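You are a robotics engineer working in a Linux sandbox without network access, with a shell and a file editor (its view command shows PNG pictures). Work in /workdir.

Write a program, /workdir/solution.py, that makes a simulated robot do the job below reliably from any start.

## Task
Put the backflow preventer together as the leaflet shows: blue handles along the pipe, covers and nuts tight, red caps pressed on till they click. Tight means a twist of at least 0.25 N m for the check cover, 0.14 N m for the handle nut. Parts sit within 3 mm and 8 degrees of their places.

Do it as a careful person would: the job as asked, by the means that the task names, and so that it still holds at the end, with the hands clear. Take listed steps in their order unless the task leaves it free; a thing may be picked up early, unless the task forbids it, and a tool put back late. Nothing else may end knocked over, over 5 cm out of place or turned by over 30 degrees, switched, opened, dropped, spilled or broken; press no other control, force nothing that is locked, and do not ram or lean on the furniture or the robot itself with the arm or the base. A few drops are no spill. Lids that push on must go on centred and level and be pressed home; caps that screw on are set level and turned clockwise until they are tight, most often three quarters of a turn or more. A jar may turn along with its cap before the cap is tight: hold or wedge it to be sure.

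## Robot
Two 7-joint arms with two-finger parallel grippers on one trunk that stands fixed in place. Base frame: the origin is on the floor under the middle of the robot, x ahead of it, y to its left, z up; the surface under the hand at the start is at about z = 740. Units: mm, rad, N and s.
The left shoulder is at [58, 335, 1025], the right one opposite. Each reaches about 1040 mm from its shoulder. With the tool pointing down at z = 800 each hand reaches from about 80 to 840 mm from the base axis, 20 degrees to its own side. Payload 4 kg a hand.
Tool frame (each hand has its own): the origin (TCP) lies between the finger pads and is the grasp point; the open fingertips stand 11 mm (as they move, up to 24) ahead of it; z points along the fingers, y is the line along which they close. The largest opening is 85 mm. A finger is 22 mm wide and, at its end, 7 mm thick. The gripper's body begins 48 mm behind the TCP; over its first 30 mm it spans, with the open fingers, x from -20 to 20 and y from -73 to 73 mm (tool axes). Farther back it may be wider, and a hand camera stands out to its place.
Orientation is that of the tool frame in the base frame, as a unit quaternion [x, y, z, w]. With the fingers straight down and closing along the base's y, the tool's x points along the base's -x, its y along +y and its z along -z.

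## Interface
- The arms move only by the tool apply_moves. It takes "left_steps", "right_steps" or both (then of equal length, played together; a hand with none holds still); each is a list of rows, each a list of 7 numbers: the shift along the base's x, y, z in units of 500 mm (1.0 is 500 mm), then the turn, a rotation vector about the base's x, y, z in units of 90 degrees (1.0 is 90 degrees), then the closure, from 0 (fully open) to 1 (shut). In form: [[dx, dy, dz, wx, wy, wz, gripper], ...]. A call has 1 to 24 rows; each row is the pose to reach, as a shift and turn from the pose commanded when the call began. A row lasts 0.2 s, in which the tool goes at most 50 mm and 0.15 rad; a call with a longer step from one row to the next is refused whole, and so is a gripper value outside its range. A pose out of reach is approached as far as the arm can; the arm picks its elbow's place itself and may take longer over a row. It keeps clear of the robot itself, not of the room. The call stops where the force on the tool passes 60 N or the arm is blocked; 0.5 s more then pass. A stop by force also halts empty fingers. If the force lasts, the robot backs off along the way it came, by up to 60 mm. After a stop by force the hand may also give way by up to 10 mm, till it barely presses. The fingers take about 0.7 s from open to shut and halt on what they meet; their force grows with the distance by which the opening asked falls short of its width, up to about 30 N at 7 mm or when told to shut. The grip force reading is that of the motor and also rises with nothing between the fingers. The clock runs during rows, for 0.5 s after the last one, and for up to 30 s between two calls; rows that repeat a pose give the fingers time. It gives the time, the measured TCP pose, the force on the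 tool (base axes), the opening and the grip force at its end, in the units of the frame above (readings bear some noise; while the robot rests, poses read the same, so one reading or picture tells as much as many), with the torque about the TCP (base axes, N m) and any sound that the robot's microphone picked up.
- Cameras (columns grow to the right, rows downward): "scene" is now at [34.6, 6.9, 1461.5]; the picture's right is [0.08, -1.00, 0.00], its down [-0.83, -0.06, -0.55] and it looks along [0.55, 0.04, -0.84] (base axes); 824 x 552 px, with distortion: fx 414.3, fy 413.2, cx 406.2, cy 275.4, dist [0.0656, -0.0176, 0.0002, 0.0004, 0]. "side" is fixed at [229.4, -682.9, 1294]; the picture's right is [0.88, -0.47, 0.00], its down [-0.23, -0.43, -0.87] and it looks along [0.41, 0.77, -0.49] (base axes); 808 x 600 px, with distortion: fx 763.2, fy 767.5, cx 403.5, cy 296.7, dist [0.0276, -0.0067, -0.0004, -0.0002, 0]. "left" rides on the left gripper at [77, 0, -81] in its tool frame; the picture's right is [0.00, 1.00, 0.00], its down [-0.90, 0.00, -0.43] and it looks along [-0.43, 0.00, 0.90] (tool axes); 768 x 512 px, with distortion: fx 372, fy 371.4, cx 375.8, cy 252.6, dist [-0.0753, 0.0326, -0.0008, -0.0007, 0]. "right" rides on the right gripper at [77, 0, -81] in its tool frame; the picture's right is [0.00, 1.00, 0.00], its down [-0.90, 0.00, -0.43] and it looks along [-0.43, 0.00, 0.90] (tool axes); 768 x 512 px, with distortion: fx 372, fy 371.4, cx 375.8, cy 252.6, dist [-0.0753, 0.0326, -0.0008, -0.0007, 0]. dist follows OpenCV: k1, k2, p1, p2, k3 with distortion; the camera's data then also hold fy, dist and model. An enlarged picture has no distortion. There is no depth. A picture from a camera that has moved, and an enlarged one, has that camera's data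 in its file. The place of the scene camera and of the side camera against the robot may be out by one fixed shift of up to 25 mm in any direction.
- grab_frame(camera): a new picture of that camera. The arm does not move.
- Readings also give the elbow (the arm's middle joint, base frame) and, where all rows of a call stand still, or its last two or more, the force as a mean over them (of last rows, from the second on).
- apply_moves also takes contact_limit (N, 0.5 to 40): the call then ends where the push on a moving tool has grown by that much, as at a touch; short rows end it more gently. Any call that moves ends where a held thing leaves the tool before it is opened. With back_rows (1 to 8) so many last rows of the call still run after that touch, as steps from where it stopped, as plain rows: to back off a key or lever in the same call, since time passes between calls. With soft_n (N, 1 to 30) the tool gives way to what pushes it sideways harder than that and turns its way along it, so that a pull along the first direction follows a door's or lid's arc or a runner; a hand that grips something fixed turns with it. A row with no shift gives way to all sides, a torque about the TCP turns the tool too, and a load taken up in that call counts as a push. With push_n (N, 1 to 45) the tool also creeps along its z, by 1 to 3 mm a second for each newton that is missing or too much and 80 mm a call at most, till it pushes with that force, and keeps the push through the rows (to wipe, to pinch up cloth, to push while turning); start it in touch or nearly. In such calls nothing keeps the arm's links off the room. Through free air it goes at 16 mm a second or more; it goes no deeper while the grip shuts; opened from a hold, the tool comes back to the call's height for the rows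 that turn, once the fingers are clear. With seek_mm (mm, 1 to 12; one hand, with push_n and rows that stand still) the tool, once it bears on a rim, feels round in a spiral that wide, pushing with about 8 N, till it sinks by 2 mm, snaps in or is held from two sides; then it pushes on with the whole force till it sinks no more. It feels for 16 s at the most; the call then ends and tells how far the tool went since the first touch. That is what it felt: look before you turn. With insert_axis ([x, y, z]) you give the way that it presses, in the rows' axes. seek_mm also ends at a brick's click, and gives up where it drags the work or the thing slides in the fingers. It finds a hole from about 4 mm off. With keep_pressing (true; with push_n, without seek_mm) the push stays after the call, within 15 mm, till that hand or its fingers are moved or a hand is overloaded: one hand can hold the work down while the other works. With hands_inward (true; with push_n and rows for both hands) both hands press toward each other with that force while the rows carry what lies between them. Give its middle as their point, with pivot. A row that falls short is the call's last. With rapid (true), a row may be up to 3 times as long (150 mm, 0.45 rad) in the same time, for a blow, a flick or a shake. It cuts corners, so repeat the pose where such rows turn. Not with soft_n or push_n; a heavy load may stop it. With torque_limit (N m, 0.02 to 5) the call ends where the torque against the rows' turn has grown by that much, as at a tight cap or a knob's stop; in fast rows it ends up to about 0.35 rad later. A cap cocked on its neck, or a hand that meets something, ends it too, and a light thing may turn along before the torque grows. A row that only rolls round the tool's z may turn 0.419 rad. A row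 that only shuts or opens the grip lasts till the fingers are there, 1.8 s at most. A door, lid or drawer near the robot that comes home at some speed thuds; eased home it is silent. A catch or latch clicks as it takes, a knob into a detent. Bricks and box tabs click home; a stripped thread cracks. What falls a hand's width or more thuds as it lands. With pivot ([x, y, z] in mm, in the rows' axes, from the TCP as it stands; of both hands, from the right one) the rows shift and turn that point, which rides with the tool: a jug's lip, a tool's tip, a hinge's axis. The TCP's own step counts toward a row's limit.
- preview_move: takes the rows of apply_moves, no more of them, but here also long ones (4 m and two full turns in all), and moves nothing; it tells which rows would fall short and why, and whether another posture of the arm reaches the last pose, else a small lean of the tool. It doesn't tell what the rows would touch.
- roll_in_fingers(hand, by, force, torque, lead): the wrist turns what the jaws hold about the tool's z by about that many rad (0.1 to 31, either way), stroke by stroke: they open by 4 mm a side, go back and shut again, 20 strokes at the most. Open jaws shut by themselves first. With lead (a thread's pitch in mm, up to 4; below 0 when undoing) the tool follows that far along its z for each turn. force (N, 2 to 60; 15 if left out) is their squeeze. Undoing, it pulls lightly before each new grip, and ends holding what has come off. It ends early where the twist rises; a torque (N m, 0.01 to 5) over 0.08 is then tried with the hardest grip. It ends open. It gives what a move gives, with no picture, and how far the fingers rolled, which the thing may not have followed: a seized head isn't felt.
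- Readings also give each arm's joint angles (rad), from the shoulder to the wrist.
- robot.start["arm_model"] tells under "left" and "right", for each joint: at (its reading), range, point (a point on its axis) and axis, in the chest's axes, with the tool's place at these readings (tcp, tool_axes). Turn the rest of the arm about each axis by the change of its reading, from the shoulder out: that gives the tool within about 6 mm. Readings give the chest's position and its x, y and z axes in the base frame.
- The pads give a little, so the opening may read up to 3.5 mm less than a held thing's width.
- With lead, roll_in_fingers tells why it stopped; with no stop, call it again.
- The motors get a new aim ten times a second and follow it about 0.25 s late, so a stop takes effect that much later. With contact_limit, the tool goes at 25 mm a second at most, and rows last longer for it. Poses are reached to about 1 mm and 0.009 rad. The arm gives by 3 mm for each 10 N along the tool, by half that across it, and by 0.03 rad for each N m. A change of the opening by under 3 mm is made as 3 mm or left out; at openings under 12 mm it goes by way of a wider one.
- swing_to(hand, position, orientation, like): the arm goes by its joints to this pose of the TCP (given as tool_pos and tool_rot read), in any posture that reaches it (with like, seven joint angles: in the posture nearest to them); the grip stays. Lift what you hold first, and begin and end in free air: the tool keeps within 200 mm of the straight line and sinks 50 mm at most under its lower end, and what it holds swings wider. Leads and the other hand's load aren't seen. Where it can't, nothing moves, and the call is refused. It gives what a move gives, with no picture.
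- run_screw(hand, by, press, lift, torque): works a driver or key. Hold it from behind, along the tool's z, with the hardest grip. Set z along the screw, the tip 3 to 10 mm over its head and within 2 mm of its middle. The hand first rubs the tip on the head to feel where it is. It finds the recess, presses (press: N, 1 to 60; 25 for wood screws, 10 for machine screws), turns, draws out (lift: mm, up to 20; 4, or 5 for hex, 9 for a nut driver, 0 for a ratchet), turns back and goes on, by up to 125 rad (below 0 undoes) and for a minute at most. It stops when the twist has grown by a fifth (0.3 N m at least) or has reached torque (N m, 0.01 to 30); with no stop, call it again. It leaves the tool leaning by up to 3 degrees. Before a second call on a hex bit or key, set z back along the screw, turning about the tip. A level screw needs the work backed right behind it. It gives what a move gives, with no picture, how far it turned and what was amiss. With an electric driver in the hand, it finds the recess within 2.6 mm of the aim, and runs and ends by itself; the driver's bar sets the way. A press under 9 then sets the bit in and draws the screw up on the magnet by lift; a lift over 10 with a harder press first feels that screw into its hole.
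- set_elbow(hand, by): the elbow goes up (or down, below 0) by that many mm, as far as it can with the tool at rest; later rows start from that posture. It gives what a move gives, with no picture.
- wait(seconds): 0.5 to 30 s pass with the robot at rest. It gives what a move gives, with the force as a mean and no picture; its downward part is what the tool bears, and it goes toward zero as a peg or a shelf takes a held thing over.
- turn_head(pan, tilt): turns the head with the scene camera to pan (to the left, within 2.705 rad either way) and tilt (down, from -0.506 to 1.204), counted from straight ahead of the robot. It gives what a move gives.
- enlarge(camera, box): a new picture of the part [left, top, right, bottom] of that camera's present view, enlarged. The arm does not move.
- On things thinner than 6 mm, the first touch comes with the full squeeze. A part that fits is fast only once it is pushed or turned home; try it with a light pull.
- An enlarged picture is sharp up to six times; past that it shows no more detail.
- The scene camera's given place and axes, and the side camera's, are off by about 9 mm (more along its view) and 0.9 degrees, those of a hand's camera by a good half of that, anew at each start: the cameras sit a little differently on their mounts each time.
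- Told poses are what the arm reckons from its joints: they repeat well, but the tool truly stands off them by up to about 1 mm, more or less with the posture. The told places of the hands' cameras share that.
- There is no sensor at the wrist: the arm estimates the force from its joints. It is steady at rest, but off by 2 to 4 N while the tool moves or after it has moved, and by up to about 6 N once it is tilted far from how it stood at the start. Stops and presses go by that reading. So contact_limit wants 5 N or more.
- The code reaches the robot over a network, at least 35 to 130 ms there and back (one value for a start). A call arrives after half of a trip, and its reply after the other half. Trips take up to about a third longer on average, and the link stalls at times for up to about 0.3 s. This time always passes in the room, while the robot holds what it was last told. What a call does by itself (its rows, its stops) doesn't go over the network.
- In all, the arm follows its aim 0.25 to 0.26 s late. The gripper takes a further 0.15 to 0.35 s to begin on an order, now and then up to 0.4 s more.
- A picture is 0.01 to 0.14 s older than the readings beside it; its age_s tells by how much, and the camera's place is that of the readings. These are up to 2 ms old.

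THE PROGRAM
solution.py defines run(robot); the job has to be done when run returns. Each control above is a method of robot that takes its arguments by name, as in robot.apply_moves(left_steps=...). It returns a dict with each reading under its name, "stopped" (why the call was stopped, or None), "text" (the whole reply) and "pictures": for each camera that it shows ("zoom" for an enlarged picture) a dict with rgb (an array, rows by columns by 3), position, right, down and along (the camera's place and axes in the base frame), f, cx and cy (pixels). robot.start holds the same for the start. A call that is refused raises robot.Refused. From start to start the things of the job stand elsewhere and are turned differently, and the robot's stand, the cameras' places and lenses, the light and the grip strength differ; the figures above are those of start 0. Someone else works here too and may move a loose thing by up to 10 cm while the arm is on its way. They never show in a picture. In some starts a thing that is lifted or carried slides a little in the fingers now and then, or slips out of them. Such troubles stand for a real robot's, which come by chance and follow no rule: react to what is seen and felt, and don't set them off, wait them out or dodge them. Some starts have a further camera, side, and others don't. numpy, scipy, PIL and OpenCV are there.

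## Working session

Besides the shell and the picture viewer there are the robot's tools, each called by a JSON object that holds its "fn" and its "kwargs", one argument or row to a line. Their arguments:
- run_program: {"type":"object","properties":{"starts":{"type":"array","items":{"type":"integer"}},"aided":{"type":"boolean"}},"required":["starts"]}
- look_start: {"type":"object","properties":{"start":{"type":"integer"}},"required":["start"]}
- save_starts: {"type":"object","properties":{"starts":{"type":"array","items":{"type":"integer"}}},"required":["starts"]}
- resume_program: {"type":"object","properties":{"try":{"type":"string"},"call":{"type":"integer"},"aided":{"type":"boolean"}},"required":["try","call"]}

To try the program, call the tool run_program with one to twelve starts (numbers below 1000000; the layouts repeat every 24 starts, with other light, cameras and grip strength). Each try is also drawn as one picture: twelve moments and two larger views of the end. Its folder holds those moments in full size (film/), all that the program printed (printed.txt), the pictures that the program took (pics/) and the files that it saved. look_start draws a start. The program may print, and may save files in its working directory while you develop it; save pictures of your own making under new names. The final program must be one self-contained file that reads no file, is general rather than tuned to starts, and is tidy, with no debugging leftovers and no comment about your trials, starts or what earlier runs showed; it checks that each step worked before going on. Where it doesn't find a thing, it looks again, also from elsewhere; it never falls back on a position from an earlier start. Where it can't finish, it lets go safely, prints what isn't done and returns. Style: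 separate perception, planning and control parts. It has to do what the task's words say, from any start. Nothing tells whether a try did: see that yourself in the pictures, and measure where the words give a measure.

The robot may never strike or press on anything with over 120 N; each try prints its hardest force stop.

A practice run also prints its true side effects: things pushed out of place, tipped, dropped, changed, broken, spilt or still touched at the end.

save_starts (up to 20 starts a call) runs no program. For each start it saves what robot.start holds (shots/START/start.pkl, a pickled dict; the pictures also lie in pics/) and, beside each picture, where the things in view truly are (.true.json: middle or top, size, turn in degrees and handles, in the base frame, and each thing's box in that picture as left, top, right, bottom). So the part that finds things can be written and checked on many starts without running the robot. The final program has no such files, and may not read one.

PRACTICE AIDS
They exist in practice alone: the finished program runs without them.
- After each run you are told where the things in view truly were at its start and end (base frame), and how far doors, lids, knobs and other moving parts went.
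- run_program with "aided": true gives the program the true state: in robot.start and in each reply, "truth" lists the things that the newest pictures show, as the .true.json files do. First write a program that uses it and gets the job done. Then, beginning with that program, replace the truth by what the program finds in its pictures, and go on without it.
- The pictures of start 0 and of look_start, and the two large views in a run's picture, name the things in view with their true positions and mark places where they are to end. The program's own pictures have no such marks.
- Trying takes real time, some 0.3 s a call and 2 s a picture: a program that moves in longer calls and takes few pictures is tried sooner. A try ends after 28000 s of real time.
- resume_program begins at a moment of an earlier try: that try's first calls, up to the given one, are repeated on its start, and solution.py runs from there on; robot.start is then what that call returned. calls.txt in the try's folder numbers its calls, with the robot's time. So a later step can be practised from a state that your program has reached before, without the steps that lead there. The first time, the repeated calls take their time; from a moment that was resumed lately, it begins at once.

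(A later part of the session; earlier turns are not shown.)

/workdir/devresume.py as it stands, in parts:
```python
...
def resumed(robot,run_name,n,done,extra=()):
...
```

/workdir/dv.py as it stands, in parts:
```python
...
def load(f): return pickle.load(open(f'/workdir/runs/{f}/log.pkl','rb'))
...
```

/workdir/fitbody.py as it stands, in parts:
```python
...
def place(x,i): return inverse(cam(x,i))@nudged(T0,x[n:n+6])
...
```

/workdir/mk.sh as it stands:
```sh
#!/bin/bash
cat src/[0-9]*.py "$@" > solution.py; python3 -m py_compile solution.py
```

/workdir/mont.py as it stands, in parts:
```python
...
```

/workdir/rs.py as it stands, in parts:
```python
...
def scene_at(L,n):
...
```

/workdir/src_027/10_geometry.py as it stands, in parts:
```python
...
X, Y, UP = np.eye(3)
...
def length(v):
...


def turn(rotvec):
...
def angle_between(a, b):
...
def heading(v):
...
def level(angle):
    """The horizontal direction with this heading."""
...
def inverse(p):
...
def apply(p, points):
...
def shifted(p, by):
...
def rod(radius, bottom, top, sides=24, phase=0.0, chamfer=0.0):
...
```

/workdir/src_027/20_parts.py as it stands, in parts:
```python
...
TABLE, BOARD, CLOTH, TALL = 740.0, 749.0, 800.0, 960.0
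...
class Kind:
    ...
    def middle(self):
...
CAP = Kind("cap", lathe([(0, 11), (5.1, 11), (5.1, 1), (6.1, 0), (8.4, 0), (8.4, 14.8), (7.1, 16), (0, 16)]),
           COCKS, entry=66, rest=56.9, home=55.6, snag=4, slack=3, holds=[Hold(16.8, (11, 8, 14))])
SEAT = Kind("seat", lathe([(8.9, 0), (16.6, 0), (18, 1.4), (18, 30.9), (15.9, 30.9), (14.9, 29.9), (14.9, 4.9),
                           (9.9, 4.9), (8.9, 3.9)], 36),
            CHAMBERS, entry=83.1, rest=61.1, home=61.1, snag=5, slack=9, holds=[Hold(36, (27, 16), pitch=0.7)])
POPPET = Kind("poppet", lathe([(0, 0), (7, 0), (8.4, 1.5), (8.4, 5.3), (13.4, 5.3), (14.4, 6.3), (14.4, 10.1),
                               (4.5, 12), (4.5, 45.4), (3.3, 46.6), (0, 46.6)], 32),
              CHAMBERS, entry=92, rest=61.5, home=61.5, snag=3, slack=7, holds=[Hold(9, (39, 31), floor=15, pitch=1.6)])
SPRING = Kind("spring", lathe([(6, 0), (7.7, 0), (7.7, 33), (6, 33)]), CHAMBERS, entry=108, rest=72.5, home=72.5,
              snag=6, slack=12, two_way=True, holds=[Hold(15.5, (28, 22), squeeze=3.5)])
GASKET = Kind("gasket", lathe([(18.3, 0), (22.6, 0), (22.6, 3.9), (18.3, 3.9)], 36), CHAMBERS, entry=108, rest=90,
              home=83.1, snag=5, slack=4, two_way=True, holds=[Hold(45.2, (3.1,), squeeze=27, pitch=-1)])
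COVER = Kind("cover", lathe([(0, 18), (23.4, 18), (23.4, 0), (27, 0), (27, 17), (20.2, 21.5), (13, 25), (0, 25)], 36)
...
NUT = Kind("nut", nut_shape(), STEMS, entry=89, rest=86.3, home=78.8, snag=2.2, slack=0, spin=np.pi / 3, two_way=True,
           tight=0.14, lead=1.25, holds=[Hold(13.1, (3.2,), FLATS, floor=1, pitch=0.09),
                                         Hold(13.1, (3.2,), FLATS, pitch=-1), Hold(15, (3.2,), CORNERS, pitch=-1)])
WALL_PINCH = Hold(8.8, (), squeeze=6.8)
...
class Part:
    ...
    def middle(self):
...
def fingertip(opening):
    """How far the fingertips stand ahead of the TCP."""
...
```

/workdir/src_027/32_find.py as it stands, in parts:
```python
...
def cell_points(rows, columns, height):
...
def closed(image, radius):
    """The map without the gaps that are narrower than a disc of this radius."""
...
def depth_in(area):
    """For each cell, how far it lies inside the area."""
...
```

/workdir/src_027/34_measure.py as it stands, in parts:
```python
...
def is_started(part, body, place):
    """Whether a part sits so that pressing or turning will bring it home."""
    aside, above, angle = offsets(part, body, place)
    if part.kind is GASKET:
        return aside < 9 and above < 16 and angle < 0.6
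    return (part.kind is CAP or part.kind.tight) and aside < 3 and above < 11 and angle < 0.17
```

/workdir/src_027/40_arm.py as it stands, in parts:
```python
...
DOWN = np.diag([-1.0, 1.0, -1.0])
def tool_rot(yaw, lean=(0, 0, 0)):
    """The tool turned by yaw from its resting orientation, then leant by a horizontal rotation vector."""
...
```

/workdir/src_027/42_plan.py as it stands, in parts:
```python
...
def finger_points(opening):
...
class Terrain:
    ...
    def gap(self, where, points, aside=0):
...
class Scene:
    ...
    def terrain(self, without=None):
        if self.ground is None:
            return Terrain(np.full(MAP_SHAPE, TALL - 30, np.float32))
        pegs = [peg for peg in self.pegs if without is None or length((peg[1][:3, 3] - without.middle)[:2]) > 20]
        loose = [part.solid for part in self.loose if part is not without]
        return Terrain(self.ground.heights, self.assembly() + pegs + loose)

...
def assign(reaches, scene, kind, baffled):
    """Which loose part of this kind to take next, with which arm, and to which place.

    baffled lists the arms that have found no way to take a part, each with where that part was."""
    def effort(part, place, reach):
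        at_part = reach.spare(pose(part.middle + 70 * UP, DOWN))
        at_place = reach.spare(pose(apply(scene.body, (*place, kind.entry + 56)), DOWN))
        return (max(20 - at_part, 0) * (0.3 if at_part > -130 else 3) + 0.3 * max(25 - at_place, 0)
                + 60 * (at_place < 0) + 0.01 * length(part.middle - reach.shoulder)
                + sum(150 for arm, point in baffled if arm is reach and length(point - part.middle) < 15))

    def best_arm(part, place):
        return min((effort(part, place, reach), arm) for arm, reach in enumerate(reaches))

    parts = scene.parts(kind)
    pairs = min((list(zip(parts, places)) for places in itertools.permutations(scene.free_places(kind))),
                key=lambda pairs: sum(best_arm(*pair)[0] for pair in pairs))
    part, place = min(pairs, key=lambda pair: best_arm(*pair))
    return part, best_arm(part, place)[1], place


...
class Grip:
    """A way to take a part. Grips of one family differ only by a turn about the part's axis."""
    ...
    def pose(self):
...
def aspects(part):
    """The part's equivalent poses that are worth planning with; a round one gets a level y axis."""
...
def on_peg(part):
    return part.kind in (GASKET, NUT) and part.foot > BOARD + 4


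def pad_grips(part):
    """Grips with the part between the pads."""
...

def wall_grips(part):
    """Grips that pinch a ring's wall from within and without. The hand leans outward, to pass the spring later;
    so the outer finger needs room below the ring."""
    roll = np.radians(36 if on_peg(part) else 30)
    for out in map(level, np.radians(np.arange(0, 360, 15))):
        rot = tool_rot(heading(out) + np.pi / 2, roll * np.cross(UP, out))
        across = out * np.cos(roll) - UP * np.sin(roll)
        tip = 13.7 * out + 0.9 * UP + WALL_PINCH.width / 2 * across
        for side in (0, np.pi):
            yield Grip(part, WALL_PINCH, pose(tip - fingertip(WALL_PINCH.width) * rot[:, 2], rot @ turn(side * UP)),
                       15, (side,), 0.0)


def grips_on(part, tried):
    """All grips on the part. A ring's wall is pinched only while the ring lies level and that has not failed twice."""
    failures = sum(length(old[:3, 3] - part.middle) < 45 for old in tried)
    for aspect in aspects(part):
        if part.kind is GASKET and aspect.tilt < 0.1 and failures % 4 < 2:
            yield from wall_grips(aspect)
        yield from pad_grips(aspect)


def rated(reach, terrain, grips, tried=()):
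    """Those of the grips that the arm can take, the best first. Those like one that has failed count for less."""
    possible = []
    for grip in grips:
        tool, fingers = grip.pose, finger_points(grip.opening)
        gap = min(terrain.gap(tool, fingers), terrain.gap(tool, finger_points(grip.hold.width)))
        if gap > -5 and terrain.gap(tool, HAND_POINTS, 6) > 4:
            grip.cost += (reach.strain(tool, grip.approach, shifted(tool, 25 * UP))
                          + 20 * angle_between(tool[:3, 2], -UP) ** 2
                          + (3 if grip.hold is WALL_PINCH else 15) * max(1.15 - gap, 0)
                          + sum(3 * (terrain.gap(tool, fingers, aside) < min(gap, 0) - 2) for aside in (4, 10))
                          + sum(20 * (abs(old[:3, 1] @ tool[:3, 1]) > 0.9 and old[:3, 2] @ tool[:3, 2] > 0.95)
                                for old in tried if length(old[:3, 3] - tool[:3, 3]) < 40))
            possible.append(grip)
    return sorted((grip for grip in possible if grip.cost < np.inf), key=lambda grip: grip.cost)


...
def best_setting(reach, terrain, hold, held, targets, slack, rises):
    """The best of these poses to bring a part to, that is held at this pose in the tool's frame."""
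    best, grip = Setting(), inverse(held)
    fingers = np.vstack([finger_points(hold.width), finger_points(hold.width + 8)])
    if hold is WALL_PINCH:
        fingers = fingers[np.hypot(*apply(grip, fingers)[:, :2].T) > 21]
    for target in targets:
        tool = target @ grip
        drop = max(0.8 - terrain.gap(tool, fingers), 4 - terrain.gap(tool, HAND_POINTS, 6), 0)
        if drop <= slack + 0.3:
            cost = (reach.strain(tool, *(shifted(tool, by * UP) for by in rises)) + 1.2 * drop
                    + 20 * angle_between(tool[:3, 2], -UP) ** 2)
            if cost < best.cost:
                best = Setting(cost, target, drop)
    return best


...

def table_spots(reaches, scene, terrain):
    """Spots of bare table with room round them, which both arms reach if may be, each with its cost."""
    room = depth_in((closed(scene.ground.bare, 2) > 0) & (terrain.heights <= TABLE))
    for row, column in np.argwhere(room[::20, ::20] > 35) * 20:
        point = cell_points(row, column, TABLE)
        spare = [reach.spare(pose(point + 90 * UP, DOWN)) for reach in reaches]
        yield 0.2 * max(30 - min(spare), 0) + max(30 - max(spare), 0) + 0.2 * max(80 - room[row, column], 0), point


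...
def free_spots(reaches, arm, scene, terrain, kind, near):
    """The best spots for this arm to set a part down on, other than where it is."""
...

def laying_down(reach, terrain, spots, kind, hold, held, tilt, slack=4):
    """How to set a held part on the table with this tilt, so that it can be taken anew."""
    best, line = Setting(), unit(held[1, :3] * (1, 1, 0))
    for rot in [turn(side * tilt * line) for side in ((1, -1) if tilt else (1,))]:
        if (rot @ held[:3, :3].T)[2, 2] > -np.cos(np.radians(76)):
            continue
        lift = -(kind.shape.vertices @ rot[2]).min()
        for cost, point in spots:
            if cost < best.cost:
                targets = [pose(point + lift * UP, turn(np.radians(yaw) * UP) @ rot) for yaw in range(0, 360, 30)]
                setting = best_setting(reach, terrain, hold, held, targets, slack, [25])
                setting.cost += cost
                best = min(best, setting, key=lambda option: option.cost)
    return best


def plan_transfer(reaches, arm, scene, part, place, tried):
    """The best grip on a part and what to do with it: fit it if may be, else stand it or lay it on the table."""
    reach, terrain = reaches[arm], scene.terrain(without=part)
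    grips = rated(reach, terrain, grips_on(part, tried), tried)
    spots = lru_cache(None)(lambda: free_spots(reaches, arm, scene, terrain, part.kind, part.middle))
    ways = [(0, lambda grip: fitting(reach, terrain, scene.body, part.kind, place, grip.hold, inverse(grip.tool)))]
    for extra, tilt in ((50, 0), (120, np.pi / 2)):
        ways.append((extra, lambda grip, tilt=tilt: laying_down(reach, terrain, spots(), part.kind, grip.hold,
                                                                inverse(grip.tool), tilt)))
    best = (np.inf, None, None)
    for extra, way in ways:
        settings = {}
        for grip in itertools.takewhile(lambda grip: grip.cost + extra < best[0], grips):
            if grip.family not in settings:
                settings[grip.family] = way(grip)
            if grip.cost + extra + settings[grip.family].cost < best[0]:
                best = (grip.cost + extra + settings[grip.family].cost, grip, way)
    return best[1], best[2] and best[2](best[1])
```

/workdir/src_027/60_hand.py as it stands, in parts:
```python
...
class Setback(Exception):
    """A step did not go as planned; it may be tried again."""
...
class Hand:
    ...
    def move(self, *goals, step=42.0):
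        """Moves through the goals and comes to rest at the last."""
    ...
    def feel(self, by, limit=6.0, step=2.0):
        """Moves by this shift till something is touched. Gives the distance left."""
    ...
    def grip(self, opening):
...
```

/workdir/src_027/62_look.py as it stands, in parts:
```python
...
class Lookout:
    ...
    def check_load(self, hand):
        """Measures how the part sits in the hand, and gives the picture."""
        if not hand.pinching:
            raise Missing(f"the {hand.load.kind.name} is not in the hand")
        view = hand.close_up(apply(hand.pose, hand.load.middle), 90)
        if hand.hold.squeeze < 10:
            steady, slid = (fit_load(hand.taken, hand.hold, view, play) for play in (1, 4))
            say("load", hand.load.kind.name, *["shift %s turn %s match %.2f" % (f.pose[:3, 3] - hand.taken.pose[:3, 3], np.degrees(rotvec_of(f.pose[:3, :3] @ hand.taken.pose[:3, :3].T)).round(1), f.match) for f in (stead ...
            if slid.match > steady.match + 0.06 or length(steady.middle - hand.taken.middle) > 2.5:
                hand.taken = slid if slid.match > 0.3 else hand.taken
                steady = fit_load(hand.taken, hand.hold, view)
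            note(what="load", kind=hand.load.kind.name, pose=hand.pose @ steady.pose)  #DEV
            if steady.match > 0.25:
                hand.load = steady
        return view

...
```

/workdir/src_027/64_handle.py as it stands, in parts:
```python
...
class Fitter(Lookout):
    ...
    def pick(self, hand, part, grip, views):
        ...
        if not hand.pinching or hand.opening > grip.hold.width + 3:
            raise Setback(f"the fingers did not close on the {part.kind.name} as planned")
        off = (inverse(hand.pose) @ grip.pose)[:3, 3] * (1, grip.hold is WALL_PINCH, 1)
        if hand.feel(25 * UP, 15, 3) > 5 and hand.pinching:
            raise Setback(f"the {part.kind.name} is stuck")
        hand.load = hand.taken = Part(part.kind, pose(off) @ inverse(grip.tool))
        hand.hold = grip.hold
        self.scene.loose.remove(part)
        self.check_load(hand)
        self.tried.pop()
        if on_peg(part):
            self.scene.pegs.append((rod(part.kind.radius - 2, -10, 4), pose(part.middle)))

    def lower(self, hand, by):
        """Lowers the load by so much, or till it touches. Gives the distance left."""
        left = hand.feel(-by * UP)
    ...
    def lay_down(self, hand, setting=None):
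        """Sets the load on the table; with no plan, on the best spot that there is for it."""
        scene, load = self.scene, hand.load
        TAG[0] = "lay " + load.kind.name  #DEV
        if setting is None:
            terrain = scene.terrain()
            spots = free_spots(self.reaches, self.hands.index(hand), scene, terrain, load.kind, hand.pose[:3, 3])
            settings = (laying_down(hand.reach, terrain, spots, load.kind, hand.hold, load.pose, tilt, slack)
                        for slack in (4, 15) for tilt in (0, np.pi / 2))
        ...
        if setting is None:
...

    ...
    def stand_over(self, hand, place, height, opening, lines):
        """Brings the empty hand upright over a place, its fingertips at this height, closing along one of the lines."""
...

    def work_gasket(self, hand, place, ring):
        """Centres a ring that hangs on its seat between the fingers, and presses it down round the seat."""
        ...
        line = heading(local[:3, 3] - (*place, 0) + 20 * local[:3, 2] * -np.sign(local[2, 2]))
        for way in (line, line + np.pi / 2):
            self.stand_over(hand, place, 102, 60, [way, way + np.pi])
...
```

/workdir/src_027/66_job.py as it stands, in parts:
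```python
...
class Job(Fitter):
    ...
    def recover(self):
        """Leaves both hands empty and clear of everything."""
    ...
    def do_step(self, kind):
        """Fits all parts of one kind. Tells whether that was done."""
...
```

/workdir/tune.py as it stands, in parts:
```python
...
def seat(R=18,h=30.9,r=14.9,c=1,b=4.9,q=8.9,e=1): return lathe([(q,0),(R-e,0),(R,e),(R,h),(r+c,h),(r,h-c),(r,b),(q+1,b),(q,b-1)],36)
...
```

```bash
cd /workdir && python3 - <<'E'
import re
def sub(f,a,b,n=1):
    t=open(f).read(); assert t.count(a)>=1,(f,a); open(f,'w').write(t.replace(a,b) if n==0 else t.replace(a,b,n))
def cut(f,a,b,new=''):
    t=open(f).read(); i=t.index(a); j=t.index(b,i); open(f,'w').write(t[:i]+new+t[j:])
P='src/42_plan.py'
sub('src/20_parts.py','home=83.1, snag=5, slack=4,','home=83.1, snag=5, slack=20,')
sub(P,'''        pegs = [peg for peg in self.pegs if without is None or length((peg[1][:3, 3] - without.middle)[:2]) > 20]
''','''        pegs = [peg for peg in self.pegs
                if not (without and on_peg(without) and length(peg[1][:3, 3] - without.middle) < 8)]
''')
sub(P,"part.kind in (GASKET, NUT) and part.foot > BOARD + 4","part.kind in (GASKET, NUT) and BOARD + 4 < part.foot < BOARD + 20 and np.sin(part.tilt) < 0.1")
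cut(P,'def wall_grips','    for out in map(level','''def wall_grips(part):
    """Grips that pinch a ring's wall from within and without. Over a peg, the hand has to lean outward."""
    roll = np.radians(36 if on_peg(part) else 0)
''')
cut(P,'def grips_on','def rated','''def grips_on(part, tried):
    """All grips on the part. After two failures to pinch a ring's wall, one try goes to its outside."""
    failures = sum(length(old[:3, 3] - part.middle) < 45 for old in tried)
    for aspect in aspects(part):
        if part.kind is GASKET and aspect.tilt < 0.8 and failures % 3 < 2:
            yield from wall_grips(aspect)
        yield from pad_grips(aspect)


''')
sub(P,"(3 if grip.hold is WALL_PINCH else 15) * max(1.15 - gap, 0)","15 * max((-2 if grip.hold is WALL_PINCH else 1.15) - gap, 0)")
sub(P,"    if hold is WALL_PINCH:\n        fingers =","    if hold is WALL_PINCH and angle_between(held[:3, 2], -UP) > 0.4:\n        fingers =")
cut(P,'def table_spots','def laying_down','''def free_spots(reaches, arm, scene, terrain, near):
    """The best spots of bare table for this arm to set a part down on, other than where it is, each with its cost."""
    room, spots = depth_in((closed(scene.ground.bare, 2) > 0) & (terrain.heights <= TABLE)), []
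    for row, column in np.argwhere(room[::20, ::20] > 35) * 20:
        point = cell_points(row, column, TABLE)
        spare = [reach.spare(pose(point + 90 * UP, DOWN)) for reach in reaches]
        if length(point - near) > 30 and reaches[arm].spare(pose(point + 50 * UP, DOWN)) > 0:
            spots.append((0.2 * max(30 - min(spare), 0) + max(30 - max(spare), 0)
                          + 0.2 * max(80 - room[row, column], 0) + 0.01 * length(point - near), point))
    return sorted(spots, key=lambda spot: spot[0])[:12]


''')
sub(P,"free_spots(reaches, arm, scene, terrain, part.kind, part.middle)","free_spots(reaches, arm, scene, terrain, part.middle)")
sub(P,'''                + sum(150 for arm, point in baffled if arm is reach and length(point - part.middle) < 15))
''','''                + sum(150 for arm, point in baffled if arm is reach and length(point - part.middle) < 15)
                - 1000 * (length(part.middle - apply(scene.body, (*place, kind.entry))) < 36))
''')
sub(P,'''    """Which loose part of this kind to take next, with which arm, and to which place.
''','''    """Which loose part of this kind to take next, with which arm, and to which place. One that blocks a place is first.
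''')
H='src/64_handle.py'
sub(H,"free_spots(self.reaches, self.hands.index(hand), scene, terrain, load.kind, hand.pose[:3, 3])","free_spots(self.reaches, self.hands.index(hand), scene, terrain, hand.pose[:3, 3])")
sub(H,'''        self.check_load(hand)
        self.tried.pop()
        if on_peg(part):
            self.scene.pegs.append((rod(part.kind.radius - 2, -10, 4), pose(part.middle)))
''','''        if on_peg(part):
            self.scene.pegs.append((rod(part.kind.radius - 3, -12, 1), pose(part.middle)))
        self.check_load(hand)
        self.tried.pop()
''')
sub('src/62_look.py','''            if steady.match > 0.25:
''','''            if hand.hold is WALL_PINCH and steady.match < 0.33:
                raise Setback("the gasket has swung round in the fingers")
            if steady.match > 0.25:
''')
sub('src/34_measure.py','aside < 9 and above < 16 and angle < 0.6','aside < 13 and above < 22 and angle < 0.8')
cut(H,'    def work_gasket','@@@@' if False else '        for way in (line','''    def scoop_gasket(self, hand, place, ring, line):
        """With one finger, pushes the side of a ring that hangs beside its chamber inward and up over the rim."""
        low, out = max(ring.foot - 3, 74), self.scene.body[:3, :3] @ level(line)
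        self.stand_over(hand, place + 5 * level(line)[:2], 102, 64, [line, line + np.pi])
        hand.feel((low - 102) * UP, 5, 3)
        start = hand.aim
        hand.move(*(shifted(start, (height - low) * UP - by * out) for by, height in ((3, low), (10, 81), (13, 84))), step=2)
        hand.move(shifted(start, (102 - low) * UP - 5 * out), step=8)

    def work_gasket(self, hand, place, part):
        """Centres a ring that hangs on its seat between the fingers, and presses it down round the seat."""
        ring = Part(GASKET, inverse(self.scene.body) @ part.pose)
        line = heading(ring.middle - (*place, 0) + 20 * ring.pose[:3, 2] * np.sign(ring.pose[2, 2]))
        if ring.foot < 81.5:
            self.scoop_gasket(hand, place, ring, line)
''')
E
sed -n '/def scoop_gasket/,$p' src/64_handle.py; grep -n "depth_in\|def closed\|def disc" src/*.py; grep -h "at place gasket" runs/02[3467]*/say.txt | grep -v HOME | cut -c1-100
```

```text
    def scoop_gasket(self, hand, place, ring, line):
        """With one finger, pushes the side of a ring that hangs beside its chamber inward and up over the rim."""
        low, out = max(ring.foot - 3, 74), self.scene.body[:3, :3] @ level(line)
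        self.stand_over(hand, place + 5 * level(line)[:2], 102, 64, [line, line + np.pi])
        hand.feel((low - 102) * UP, 5, 3)
        start = hand.aim
        hand.move(*(shifted(start, (height - low) * UP - by * out) for by, height in ((3, low), (10, 81), (13, 84))), step=2)
        hand.move(shifted(start, (102 - low) * UP - 5 * out), step=8)

    def work_gasket(self, hand, place, part):
        """Centres a ring that hangs on its seat between the fingers, and presses it down round the seat."""
        ring = Part(GASKET, inverse(self.scene.body) @ part.pose)
        line = heading(ring.middle - (*place, 0) + 20 * ring.pose[:3, 2] * np.sign(ring.pose[2, 2]))
        if ring.foot < 81.5:
            self.scoop_gasket(hand, place, ring, line)
        for way in (line, line + np.pi / 2):
            self.stand_over(hand, place, 102, 60, [way, way + np.pi])
            hand.feel((84.5 - 102 + fingertip(45) - fingertip(60)) * UP, 5, 3)
            hand.grip(45)
            hand.grip(52)
            hand.move(self.scene.body @ pose((*place, 101 + fingertip(38.5)), self.scene.body[:3, :3].T @ hand.aim[:3, :3]), step=8)
            hand.grip(38.5)
            say("pressed gasket left %.2f" % hand.feel((86.5 - 101) * UP, 9))  #DEV
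            hand.close_up(apply(self.scene.body, (*place, 88)), 85)  #DEV
            self.withdraw(hand)
src/32_find.py:20:def disc(radius):
src/32_find.py:99:def closed(image, radius):
src/32_find.py:104:def depth_in(area):
src/42_plan.py:135:    room = depth_in(closed(scene.ground.bare | (footprint > 0), 2) > 0)
src/42_plan.py:308:    room, spots = depth_in((closed(scene.ground.bare, 2) > 0) & (terrain.heights <= TABLE)), []
  at place gasket [-0.84  0.2  -3.12] tilt 0.9 yaw -0 match 0.61 no
  at place gasket [-3.83 -6.35  1.26] tilt 42.4 yaw -15 match 0.45 no
  at place gasket [-3.83 -7.86  4.61] tilt 38.3 yaw -15 match 0.61 no
  at place gasket [-5.69 -6.01  6.16] tilt 36.7 yaw -4 match 0.53 no
  at place gasket [ 0.16 -0.08 -1.31] tilt 0.0 yaw 165 match 0.00 no
  at place gasket [ 0.51 -0.27 -0.66] tilt 2.9 yaw -1 match 0.35 no
  at place gasket [-2.75  9.59  7.21] tilt 14.8 yaw 167 match 0.52 no
  at place gasket [-5.54 11.51  8.33] tilt 7.9 yaw 168 match 0.52 no
  at place gasket [-1.45  9.94  6.29] tilt 23.8 yaw 168 match 0.53 no
```

```bash
cd /workdir && cat > tr1.py <<'E'
def trial(robot):
    job=resumed(robot,'026_start66',353,['cap','seat','poppet','spring'])
    ins=job.insert
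    def insert(hand,setting):
        if angle_between(hand.load.pose[:3,2],-UP)>0.4: job.doubt=None; raise Setback('TEST lay down')
        ins(hand,setting)
    job.insert=insert
    job.do_step(GASKET); job.recover()
E
./mk.sh devresume.py tr1.py
```

```text
(no output)
```

{"fn": "resume_program", "kwargs": {
  "try": "026_start66",
  "call": 353
}}

```text
start 66: the program ran to its end; ended at 1005 s after 222 calls; force stops 0; side effects: none; picture: runs/028_start66/film.png
truly, at the start (base frame, mm): backflow preventer middle [558.0, 93.0, 785.0], turned -168.0 degrees; check seat middle [493.0, 468.0, 761.0], turned -89.0 degrees; check poppet middle [460.0, 410.0, 763.0], turned -4.0 degrees; check spring middle [391.0, 295.0, 756.0], turned -50.0 degrees; cover gasket middle [616.0, 271.0, 761.0], turned -91.0 degrees; tee handle middle [742.0, 495.0, 745.0], turned 152.0 degrees; check seat middle [526.0, -204.0, 765.0], turned 82.0 degrees; check poppet middle [545.0, -270.0, 776.0], turned -90.0 degrees; check spring middle [487.0, -267.0, 756.0], turned -133.0 degrees; cover gasket middle [615.0, -200.0, 761.0], turned -90.0 degrees; tee handle middle [615.0, -350.0, 755.0], turned -90.0 degrees; check cover middle [619.0, 480.0, 767.0], turned 123.0 degrees; handle nut middle [682.0, 421.0, 760.0], turned -90.0 degrees; test cock cap middle [716.0, 300.0, 757.0], turned 33.0 degrees; check cover middle [615.0, -275.0, 769.0], turned -90.0 degrees; handle nut middle [680.0, -350.0, 761.0], turned -90.0 degrees
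truly, at the end (base frame, mm): backflow preventer middle [558.0, 93.0, 785.0], turned -168.0 degrees; check seat middle [599.0, 102.0, 817.0], turned 163.0 degrees; check poppet middle [599.0, 101.0, 825.0], turned -31.0 degrees; check spring middle [600.0, 102.0, 830.0], turned -11.0 degrees; cover gasket middle [599.0, 101.0, 825.0], turned -136.0 degrees; tee handle middle [742.0, 495.0, 745.0], turned 152.0 degrees; check seat middle [517.0, 84.0, 817.0], turned 108.0 degrees; check poppet middle [517.0, 84.0, 825.0], turned -63.0 degrees; check spring middle [517.0, 84.0, 830.0], turned 19.0 degrees; cover gasket middle [517.0, 83.0, 825.0], turned -76.0 degrees; tee handle middle [614.0, -349.0, 755.0], turned -90.0 degrees; check cover middle [620.0, 481.0, 766.0], turned 123.0 degrees; handle nut middle [682.0, 422.0, 760.0], turned -90.0 degrees; test cock cap middle [634.0, 150.0, 804.0], turned 18.0 degrees; check cover middle [614.0, -274.0, 769.0], turned -90.0 degrees; handle nut middle [679.0, -349.0, 761.0], turned -90.0 degrees
Setback at the gaskets: the gasket is not in the hand
Setback at the gaskets: TEST lay down
```

```bash
cd /workdir; grep -v "^  \.\|^body\|^correct" runs/028_start66/say.txt | cut -c1-170
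```

```text
survey body [558.97  92.55 739.98] -167.83430288668035 0.6290016505809577
stock cover[620. 480. 764.] t18 r0.73; cover[ 617. -275.  769.] t0 r0.58; handle[ 616. -350.  755.] t0 r0.80; handle[743. 496. 742.] t0 r0.79; gasket[ 616. -201.  758.] t
slide [0. 0. 0.]
===== gasket left (-42, 0) [612. 260. 758.] 643.1 real 45
inspect gasket [610.93 260.07 759.54] moved [-0.98  0.1   1.09] foot 749.0 tilt 22.7 match 0.66 out 0.64
inspect gasket [610.78 260.14 759.57] moved [-1.13  0.17  1.12] foot 749.0 tilt 22.9 match 0.61 out 0.63
plan (0, 3.1, 2) w 45.2 cost 11.1 lean 23 -> [420. 240. 740.] cost 2.1 drop 0.0 lean 0
last look match 0.46 all 0.58 [-0.01  0.15 -0.2 ]
SETBACK gasket Missing the gasket is not in the hand
survey body [559.17  92.2  739.97] -167.83730718139563 0.6479540375199493
stock cover[621. 480. 765.] t18 r0.79; cover[ 617. -275.  768.] t0 r0.61; handle[743. 495. 744.] t0 r0.94; handle[ 616. -352.  751.] t0 r0.82; gasket[611. 264. 758.] t22 
slide [0. 0. 0.]
===== gasket left (-42, 0) [611. 264. 758.] 715.4 real 133
inspect gasket [609.47 263.86 759.54] moved [-1.18  0.14  1.11] foot 749.0 tilt 22.8 match 0.59 out 0.59
inspect gasket [609.28 263.79 759.67] moved [-1.37  0.07  1.25] foot 749.0 tilt 23.1 match 0.63 out 0.64
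plan (-20, 3.1, 2) w 45.2 cost 8.0 lean 3 -> [420. 240. 740.] cost 8.4 drop 3.3 lean 20
last look match 0.49 all 0.60 [-0.06  0.03 -0.18]
===== gasket left (-42, 0) [420. 240. 747.] 773.0 real 190
inspect gasket [421.41 240.24 741.96] moved [ 1.09  0.48 -5.35] foot 740.0 tilt 0.0 match 0.65 out 0.67
plan () w 8.8 cost 0.0 lean 0 -> (-42, 0) cost 21.7 drop 18.1 lean 0
last look match 0.59 all 0.63 [0.15 0.09 0.01]
load gasket shift [ 0.45  0.39 -0.31] turn [-0.7 -1.3  0.8] match 0.53
load gasket shift [ 0.58  0.4  -0.49] turn [-0.7 -0.9  0.3] match 0.53
lowered short 0.32 [ 0.71 -0.17]
  at place gasket [-0.04  0.26 -1.87] tilt 2.0 yaw -1 match 0.39 HOME
inspect gasket [599.77 103.16 831.43] moved [0.04 1.48 3.7 ] foot 823.6 tilt 15.3 match 0.54 out 0.61
inspect gasket [599.94 103.35 831.55] moved [0.21 1.68 3.81] foot 823.6 tilt 15.5 match 0.53 out 0.67
  at place gasket [ 0.43  0.32 -4.13] tilt 1.6 yaw 0 match 0.44 no
  at place gasket [-0.29 -1.15  6.88] tilt 15.5 yaw 164 match 0.53 no
pressed gasket left 0.00
pressed gasket left 0.00
  at place gasket [0.56 0.63 0.93] tilt 1.1 yaw -0 match 0.54 HOME
inspect gasket [599.26 100.58 826.25] moved [-0.18 -0.78 -1.46] foot 824.3 tilt 0.0 match 0.61 out 0.42
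  at place gasket [0.19 0.58 1.7 ] tilt 1.2 yaw 1 match 0.59 HOME
  at place gasket [0.34 0.73 1.54] tilt 0.0 yaw 163 match 0.61 HOME
===== gasket right (42, 0) [ 616. -201.  759.] 869.6 real 299
inspect gasket [ 615.42 -199.78  760.88] moved [-0.6   1.05  1.57] foot 758.9 tilt 0.0 match 0.63 out 0.73
plan () w 8.8 cost 8.2 lean 36 -> (42, 0) cost 8.7 drop 0.6 lean 36
last look match 0.57 all 0.61 [ 0.15 -0.01 -0.  ]
load gasket shift [0.32 0.64 0.1 ] turn [ 2.   0.1 -0.5] match 0.51
SETBACK gasket Setback TEST lay down
===== gasket right (42, 0) [580. -80. 752.] 906.3 real 342
inspect gasket [579.24 -79.56 741.96] moved [ -1.13   0.63 -10.48] foot 740.0 tilt 0.0 match 0.63 out 0.68
plan () w 8.8 cost 0.0 lean 0 -> (42, 0) cost 21.7 drop 18.1 lean 0
last look match 0.58 all 0.61 [0.04 0.13 0.  ]
load gasket shift [0.13 1.17 0.37] turn [-0.7 -1.4 -0.6] match 0.51
load gasket shift [0.15 1.16 0.31] turn [-0.6 -1.5 -0.2] match 0.47
lowered short -0.75 [0.53 0.57]
  at place gasket [-0.09  0.12 -2.11] tilt 3.1 yaw 2 match 0.33 no
inspect gasket [516.4   85.27 831.21] moved [-1.23  0.9   3.87] foot 823.2 tilt 15.7 match 0.57 out 0.65
inspect gasket [516.45  85.24 831.08] moved [-1.19  0.87  3.73] foot 823.2 tilt 15.5 match 0.58 out 0.64
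  at place gasket [-0.16  0.48 -3.12] tilt 2.0 yaw 1 match 0.43 no
  at place gasket [ 0.77 -0.62  6.8 ] tilt 15.5 yaw 169 match 0.58 no
pressed gasket left 0.00
pressed gasket left 0.00
  at place gasket [0.19 1.11 0.66] tilt 0.5 yaw 1 match 0.68 HOME
inspect gasket [517.52  83.01 825.  ] moved [ 0.04 -1.27 -2.04] foot 823.0 tilt 0.0 match 0.74 out 0.46
  at place gasket [0.21 1.04 0.96] tilt 0.2 yaw 0 match 0.74 HOME
  at place gasket [0.23 1.25 0.96] tilt 0.0 yaw 167 match 0.74 HOME
```

```bash
cd /workdir && python3 - <<'E'
def cut(f,a,b,new=''):
    t=open(f).read(); i=t.index(a); j=t.index(b,i); open(f,'w').write(t[:i]+new+t[j:])
cut('src/42_plan.py','def wall_grips','def grips_on','''def wall_grips(part):
    """Grips that pinch a ring's wall from within and without. Over a peg, the hand has to lean outward."""
    for roll, way in itertools.product(np.radians([36] if on_peg(part) else [0, 18]), np.radians(range(0, 360, 15))):
        out = level(way)
        rot = tool_rot(way + np.pi / 2, roll * np.cross(UP, out))
        tip = 13.7 * out + 0.9 * UP + WALL_PINCH.width / 2 * (out * np.cos(roll) - UP * np.sin(roll))
        for side in (0, np.pi):
            yield Grip(part, WALL_PINCH, pose(tip - fingertip(WALL_PINCH.width) * rot[:, 2], rot @ turn(side * UP)),
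                       15, (roll, side), -20.0)


''')
E
sed -i 's/rod(K\[f\[.kind.\]\].radius-2,-10,4)/rod(K[f["kind"]].radius-3,-12,1)/' devresume.py; ./mk.sh devrun.py; cat rs.py; cat t_ledge.py | head -30
```

```text
"""restore a scene from a log"""
from dv import *
start=pickle.load(open('shots/0/start.pkl','rb'))
reaches=[Reach(start['arm_model'][s],np.array(start['chest position'])) for s in ('left','right')]
def scene_at(L,n):
    f=[f for l in L if l['n']<=n for f in l.get('fits',[]) if 'ground' in f][-1]
    sc=Scene(); sc.body=f['body']; h,b=f['ground']; sc.ground=Ground(np.float32(h),None,b); sc.loose=[Part(KINDS[k],p) for k,p in f['loose']]
    return sc
def last_fit(L,n,what='inspect'):
    f=[f for l in L if l['n']<=n for f in l.get('fits',[]) if f.get('what')==what][-1]; return Part(KINDS[f['kind']],f['pose'])
def groundim(sc):
    t=sc.terrain().heights; im=cv2.applyColorMap(np.uint8(255*rise(t,730,900)),cv2.COLORMAP_JET); im[~sc.ground.bare&(t<=TABLE)]=(90,90,90); return np.ascontiguousarray(im[::-1,::-1])
from rs import *
R=reaches; ims=[]
for s in sys.argv[1:]:
    sc=scene_at(load(s),160); sc.loose=[p for p in sc.loose if p.kind in (GASKET,COVER,HANDLE,NUT)]
    for k in (CAP,SEAT,POPPET,SPRING):
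        for pl in k.places: sc.fitted[k,pl]=pose((*pl,k.home))
    out=[]
    for g in sc.parts(GASKET): 
        sc.pegs.append((rod(20.6,-10,4),pose(g.middle))); g.pose=pose([g.middle[0]-50,g.middle[1]+np.sign(g.middle[1])*10,BOARD])
        g.pose[2,3]=cv2.dilate(sc.ground.heights,disc(22))[cells(g.middle)]
    for _ in range(6):
        if not sc.parts(GASKET): break
        t0=time.time(); p,arm,place=assign(R,sc,GASKET,[]); grip,se=plan_transfer(R,arm,sc,p,place,[])
        if grip and not se.place and p.foot==BOARD and _:
            t=sc.terrain(without=p); out.append(str([[round(g.cost) for g in rated(r,t,wall_grips(p))][:3] for r in R]))
        sc.loose.remove(p)
        if grip is None: out.append('NOGRIP %s'%p.middle.round()); continue
        out.append('%s w%.0f c%.0f->%s c%.0f %.0fs;'%('LR'[arm],grip.hold.width,grip.cost,se.place or se.target[:2,3],se.cost,time.time()-t0))
        if se.place: sc.fitted[GASKET,place]=pose((*place,GASKET.home))
        else: sc.loose.append(Part(GASKET,se.target))
    print(s,*out,flush=True)
```

```bash
cd /workdir && cat > t_lean.py <<'E'
from rs import *
L=load('028_start66'); L0=load('026_start66')
sc=scene_at(L,20)
for k in (CAP,SEAT,POPPET,SPRING):
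    for pl in k.places: sc.fitted[k,pl]=pose((*pl,k.home))
sc.pegs=[(rod(19.7,-12,1),pose((616,271,761)))]
for f in [f for l in L for f in l.get('fits',[]) if f.get('what')=='inspect' and f['kind']=='gasket'][:4:2]+[f for l in load('027_start66') for f in l.get('fits',[]) if f.get('what')=='inspect' and f['kind']=='gasket']:
    p=Part(GASKET,f['pose']); sc.loose=[q for q in sc.loose if q.kind is not GASKET]+[p]
    arm=0 if p.middle[1]>0 else 1
    t0=time.time(); g,se=plan_transfer(reaches,arm,sc,p,(-42,0),[])
    if g is None: print(p.middle,'none'); continue
    t=sc.terrain(without=p)
    print(p.middle,'tilt %.0f'%np.degrees(p.tilt),'w',g.hold.width,np.round(g.family[-2:],2),'cost %.0f gap %.1f lean %.0f tipz %.1f'%(g.cost,t.gap(g.pose,finger_points(15)),np.degrees(angle_between(g.pose[:3,2],-UP)),apply(g.pose,24*UP)[2]),se.place,'%.0f %.0f'%(se.cost,se.drop),'%.1fs'%(time.time()-t0))
E
cat dv.py | head -20; python3 t_lean.py
```

```text
"""development helpers (new core)"""
import pickle, sys, glob, json, time, os
os.environ['OPENBLAS_NUM_THREADS']='1'
import numpy as np, cv2
from mont import mont
for f in sorted(glob.glob('/workdir/src/[1-9]*.py')): exec(compile(open(f).read(),f,'exec'))
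np.set_printoptions(precision=2, suppress=True, linewidth=170)
def logview(l,mount=None):
    st,h=l['state'],l['cam']; pic=dict(l['pic'])
    if mount is None: mount=l.get('mount',CAMERA_MOUNT)
    if pic['rgb'].ndim<3: pic['rgb']=np.ascontiguousarray(cv2.imdecode(pic['rgb'],1)[...,::-1])
    return View(pic,pose(st[h+'_tool_pos'],Rotation.from_quat(st[h+'_tool_rot']).as_matrix()),mount,st[h+'_opening'])
def draw(view,items,scale=1,spacing=5,crop=False):
    im=cv2.resize(view.rgb[...,::-1],None,fx=scale,fy=scale,interpolation=cv2.INTER_CUBIC)
    for k,(shape,T) in enumerate(items):
        e,s=shape.outline(apply(inverse(T),view.pose[:3,3]),spacing/view.focal[0]/scale)
        P=apply(T,shape.on_edges(e,s)[0]); P=P[apply(inverse(view.pose),P)[:,2]>5]
        for u in (view.project(P)+.5)*scale-.5:
            if abs(u).max()<5000: cv2.circle(im,tuple(int(round(v*16)) for v in u),10,[(0,255,0),(255,0,255),(0,255,255),(255,255,0)][k%4],-1,cv2.LINE_AA,4)
    if crop:Traceback (most recent call last):
  File "/workdir/t_lean.py", line 3, in <module>
    sc=scene_at(L,20)
  File "/workdir/rs.py", line 6, in scene_at
    f=[f for l in L if l['n']<=n for f in l.get('fits',[]) if 'ground' in f][-1]
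      ~~~~~~~~~~~~~~~~~~~~~~~~~~~~~~~~~~~~~~~~~~~~~~~~~~~~~~~~~~~~~~~~~~~~~~^^^^
IndexError: list index out of range
```

```bash
cd /workdir && sed -i 's/scene_at(L,20)/scene_at(L,45)/' t_lean.py; python3 t_lean.py
```

```text
[610.93 260.07 759.54] tilt 23 w 8.8 [0.31 0.  ] cost -20 gap 0.9 lean 5 tipz 764.4 (-42, 0) 19 15 0.3s
[609.47 263.86 759.54] tilt 23 w 8.8 [0.31 0.  ] cost -20 gap 0.9 lean 5 tipz 764.5 (-42, 0) 19 15 0.3s
[610.73 259.97 759.55] tilt 23 w 8.8 [0.31 0.  ] cost -20 gap 0.9 lean 5 tipz 764.4 (-42, 0) 19 15 0.3s
[610.86 260.09 759.59] tilt 23 w 8.8 [0.31 0.  ] cost -20 gap 1.0 lean 5 tipz 764.6 (-42, 0) 19 15 0.3s
[609.4  263.2  759.55] tilt 23 w 8.8 [0.31 0.  ] cost -20 gap 0.9 lean 5 tipz 764.5 (-42, 0) 19 15 0.3s
[609.16 263.11 759.69] tilt 23 w 8.8 [0.31 0.  ] cost -20 gap 1.1 lean 5 tipz 764.7 (-42, 0) 19 15 0.3s
[536.71 435.28 755.36] tilt 11 w 8.8 [0.31 3.14] cost -19 gap 4.9 lean 8 tipz 756.6 (-42, 0) 20 15 0.4s
[536.73 435.14 755.33] tilt 11 w 8.8 [0.31 3.14] cost -19 gap 4.8 lean 8 tipz 756.5 (-42, 0) 20 15 0.4s
[ 615.44 -200.07  760.9 ] tilt 0 w 8.8 [0.63 0.  ] cost -12 gap -0.6 lean 36 tipz 757.4 (-42, 0) 9 1 0.5s
[522.78  75.09 831.96] tilt 15 w 8.8 [0.31 3.14] cost -9 gap -1.6 lean 28 tipz 827.5 (-42, 0) 20 15 0.5s
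[522.71  75.27 831.88] tilt 15 w 8.8 [0.31 3.14] cost -5 gap -2.2 lean 30 tipz 826.5 (-42, 0) 20 15 0.5s
[ 520.97 -172.68  750.97] tilt 0 w 8.8 [0.   3.14] cost -20 gap 0.8 lean 0 tipz 750.1 (-42, 0) 22 18 0.4s
[525.62  74.16 833.  ] tilt 8 w 8.8 [0.   3.14] cost -16 gap -0.9 lean 8 tipz 830.1 (-42, 0) 22 18 0.5s
[525.58  73.96 832.97] tilt 8 w 8.8 [0.   3.14] cost -16 gap -0.9 lean 8 tipz 830.0 (-42, 0) 22 18 0.5s
[525.51  74.09 833.68] tilt 8 w 8.8 [0.   3.14] cost -16 gap -0.3 lean 8 tipz 830.6 (-42, 0) 22 18 0.5s
[525.4   74.01 833.47] tilt 8 w 8.8 [0.   3.14] cost -16 gap -0.5 lean 8 tipz 830.4 (-42, 0) 22 18 0.5s
[ 506.69 -176.64  750.  ] tilt 21 w 8.8 [0.31 3.14] cost -20 gap 4.3 lean 3 tipz 754.4 (-42, 0) 19 15 0.3s
[ 506.58 -176.54  750.09] tilt 21 w 8.8 [0.31 3.14] cost -20 gap 4.4 lean 3 tipz 754.6 (-42, 0) 19 15 0.3s
[ 513.63 -170.44  751.95] tilt 2 w 8.8 [0.31 0.  ] cost -18 gap 2.3 lean 18 tipz 749.7 (-42, 0) 19 15 0.5s
[ 513.64 -170.69  751.97] tilt 3 w 8.8 [0.31 0.  ] cost -18 gap 2.2 lean 19 tipz 749.5 (-42, 0) 19 15 0.5s
[ 507.65 -174.16  749.41] tilt 20 w 8.8 [0.31 3.14] cost -20 gap 3.7 lean 2 tipz 753.4 (-42, 0) 19 15 0.3s
[ 507.46 -174.34  749.35] tilt 20 w 8.8 [0.31 3.14] cost -20 gap 3.6 lean 2 tipz 753.3 (-42, 0) 19 15 0.3s
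[ 504.05 -176.6   749.14] tilt 19 w 8.8 [0.31 3.14] cost -20 gap 3.4 lean 1 tipz 752.9 (-42, 0) 19 15 0.3s
[ 503.98 -176.41  749.28] tilt 19 w 8.8 [0.31 3.14] cost -20 gap 3.5 lean 1 tipz 753.1 (-42, 0) 19 15 0.4s
[ 508.29 -174.62  749.71] tilt 20 w 8.8 [0.31 3.14] cost -20 gap 4.0 lean 2 tipz 753.9 (-42, 0) 19 15 0.3s
[ 508.3  -174.74  749.68] tilt 20 w 8.8 [0.31 3.14] cost -20 gap 4.0 lean 2 tipz 753.9 (-42, 0) 19 15 0.3s
[ 510.35 -174.09  749.97] tilt 21 w 8.8 [0.31 3.14] cost -20 gap 4.3 lean 3 tipz 754.4 (-42, 0) 19 15 0.3s
[ 510.23 -174.18  749.89] tilt 21 w 8.8 [0.31 3.14] cost -20 gap 4.2 lean 3 tipz 754.2 (-42, 0) 19 15 0.3s
[ 520.32 -168.4   750.97] tilt 0 w 8.8 [0.31 0.  ] cost -18 gap 1.8 lean 18 tipz 748.7 (-42, 0) 19 15 0.4s
[ 512.08 -206.01  750.96] tilt 0 w 8.8 [0.31 0.  ] cost -18 gap 1.8 lean 18 tipz 748.8 (-42, 0) 19 15 0.3s
[521.62  73.94 831.03] tilt 24 w 8.8 [0.31 3.14] cost 12 gap -3.1 lean 38 tipz 823.9 (-42, 0) 20 15 0.5s
[521.48  74.   830.8 ] tilt 24 w 8.8 [0.31 3.14] cost 16 gap -3.5 lean 36 tipz 825.2 (-42, 0) 20 15 0.5s
```

```bash
cd /workdir && cat > tr1.py <<'E'
def trial(robot):
    job=resumed(robot,'026_start66',353,['cap','seat','poppet','spring'])
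    rel=job.release; count=[0]
    def release(hand):
        if hand.pose[2,3]>830:
            count[0]+=1
            out=level(heading(hand.pose[:3,3]-apply(hand.pose,hand.load.middle)))
            if count[0]==1: hand.move(shifted(hand.aim,7*out),step=4)
            if count[0]==2: hand.move(shifted(hand.aim,3*UP),shifted(hand.aim,3*UP+9*out),step=4)
        return rel(hand)
    job.release=release
    job.do_step(GASKET); job.recover()
E
./mk.sh devresume.py tr1.py
```

```text
(no output)
```

{"fn": "resume_program", "kwargs": {
  "try": "026_start66",
  "call": 353
}}

```text
start 66: the program ran to its end; ended at 1702 s after 642 calls; force stops 0; side effects: none; picture: runs/029_start66/film.png
truly, at the start (base frame, mm): backflow preventer middle [558.0, 93.0, 785.0], turned -168.0 degrees; check seat middle [493.0, 468.0, 761.0], turned -89.0 degrees; check poppet middle [460.0, 410.0, 763.0], turned -4.0 degrees; check spring middle [391.0, 295.0, 756.0], turned -50.0 degrees; cover gasket middle [616.0, 271.0, 761.0], turned -91.0 degrees; tee handle middle [742.0, 495.0, 745.0], turned 152.0 degrees; check seat middle [526.0, -204.0, 765.0], turned 82.0 degrees; check poppet middle [545.0, -270.0, 776.0], turned -90.0 degrees; check spring middle [487.0, -267.0, 756.0], turned -133.0 degrees; cover gasket middle [615.0, -200.0, 761.0], turned -90.0 degrees; tee handle middle [615.0, -350.0, 755.0], turned -90.0 degrees; check cover middle [619.0, 480.0, 767.0], turned 123.0 degrees; handle nut middle [682.0, 421.0, 760.0], turned -90.0 degrees; test cock cap middle [716.0, 300.0, 757.0], turned 33.0 degrees; check cover middle [615.0, -275.0, 769.0], turned -90.0 degrees; handle nut middle [680.0, -350.0, 761.0], turned -90.0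 degrees
truly, at the end (base frame, mm): backflow preventer middle [558.0, 93.0, 785.0], turned -168.0 degrees; check seat middle [599.0, 102.0, 817.0], turned 163.0 degrees; check poppet middle [599.0, 102.0, 825.0], turned -32.0 degrees; check spring middle [599.0, 103.0, 830.0], turned -11.0 degrees; cover gasket middle [600.0, 105.0, 832.0], turned -70.0 degrees; tee handle middle [742.0, 495.0, 745.0], turned 152.0 degrees; check seat middle [516.0, 84.0, 817.0], turned 106.0 degrees; check poppet middle [517.0, 84.0, 825.0], turned -65.0 degrees; check spring middle [516.0, 85.0, 830.0], turned 18.0 degrees; cover gasket middle [516.0, 84.0, 825.0], turned -45.0 degrees; tee handle middle [615.0, -350.0, 755.0], turned -90.0 degrees; check cover middle [619.0, 480.0, 766.0], turned 122.0 degrees; handle nut middle [682.0, 421.0, 760.0], turned -90.0 degrees; test cock cap middle [634.0, 150.0, 804.0], turned 18.0 degrees; check cover middle [615.0, -275.0, 769.0], turned -90.0 degrees; handle nut middle [680.0, -349.0, 761.0], turned -90.0 degrees
A gasket does not sit right and has to be taken again.
Setback at the gaskets: the fingers did not close on the gasket as planned
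Setback at the gaskets: the gasket is not in the hand
Setback at the gaskets: no gasket was found
Setback at the gaskets: no gasket was found
Setback at the gaskets: the gasket is not where it was seen
Setback at the gaskets: a pose was out of reach
While clearing the left hand: a pose was out of reach
Setback at the gaskets: no gasket was found
Setback at the gaskets: no gasket was found
Setback at the gaskets: no gasket was found
Setback at the gaskets: no gasket was found
Setback at the gaskets: no gasket was found
Setback at the gaskets: no gasket was found
Setback at the gaskets: no gasket was found
Setback at the gaskets: the gasket is not where it was seen
```

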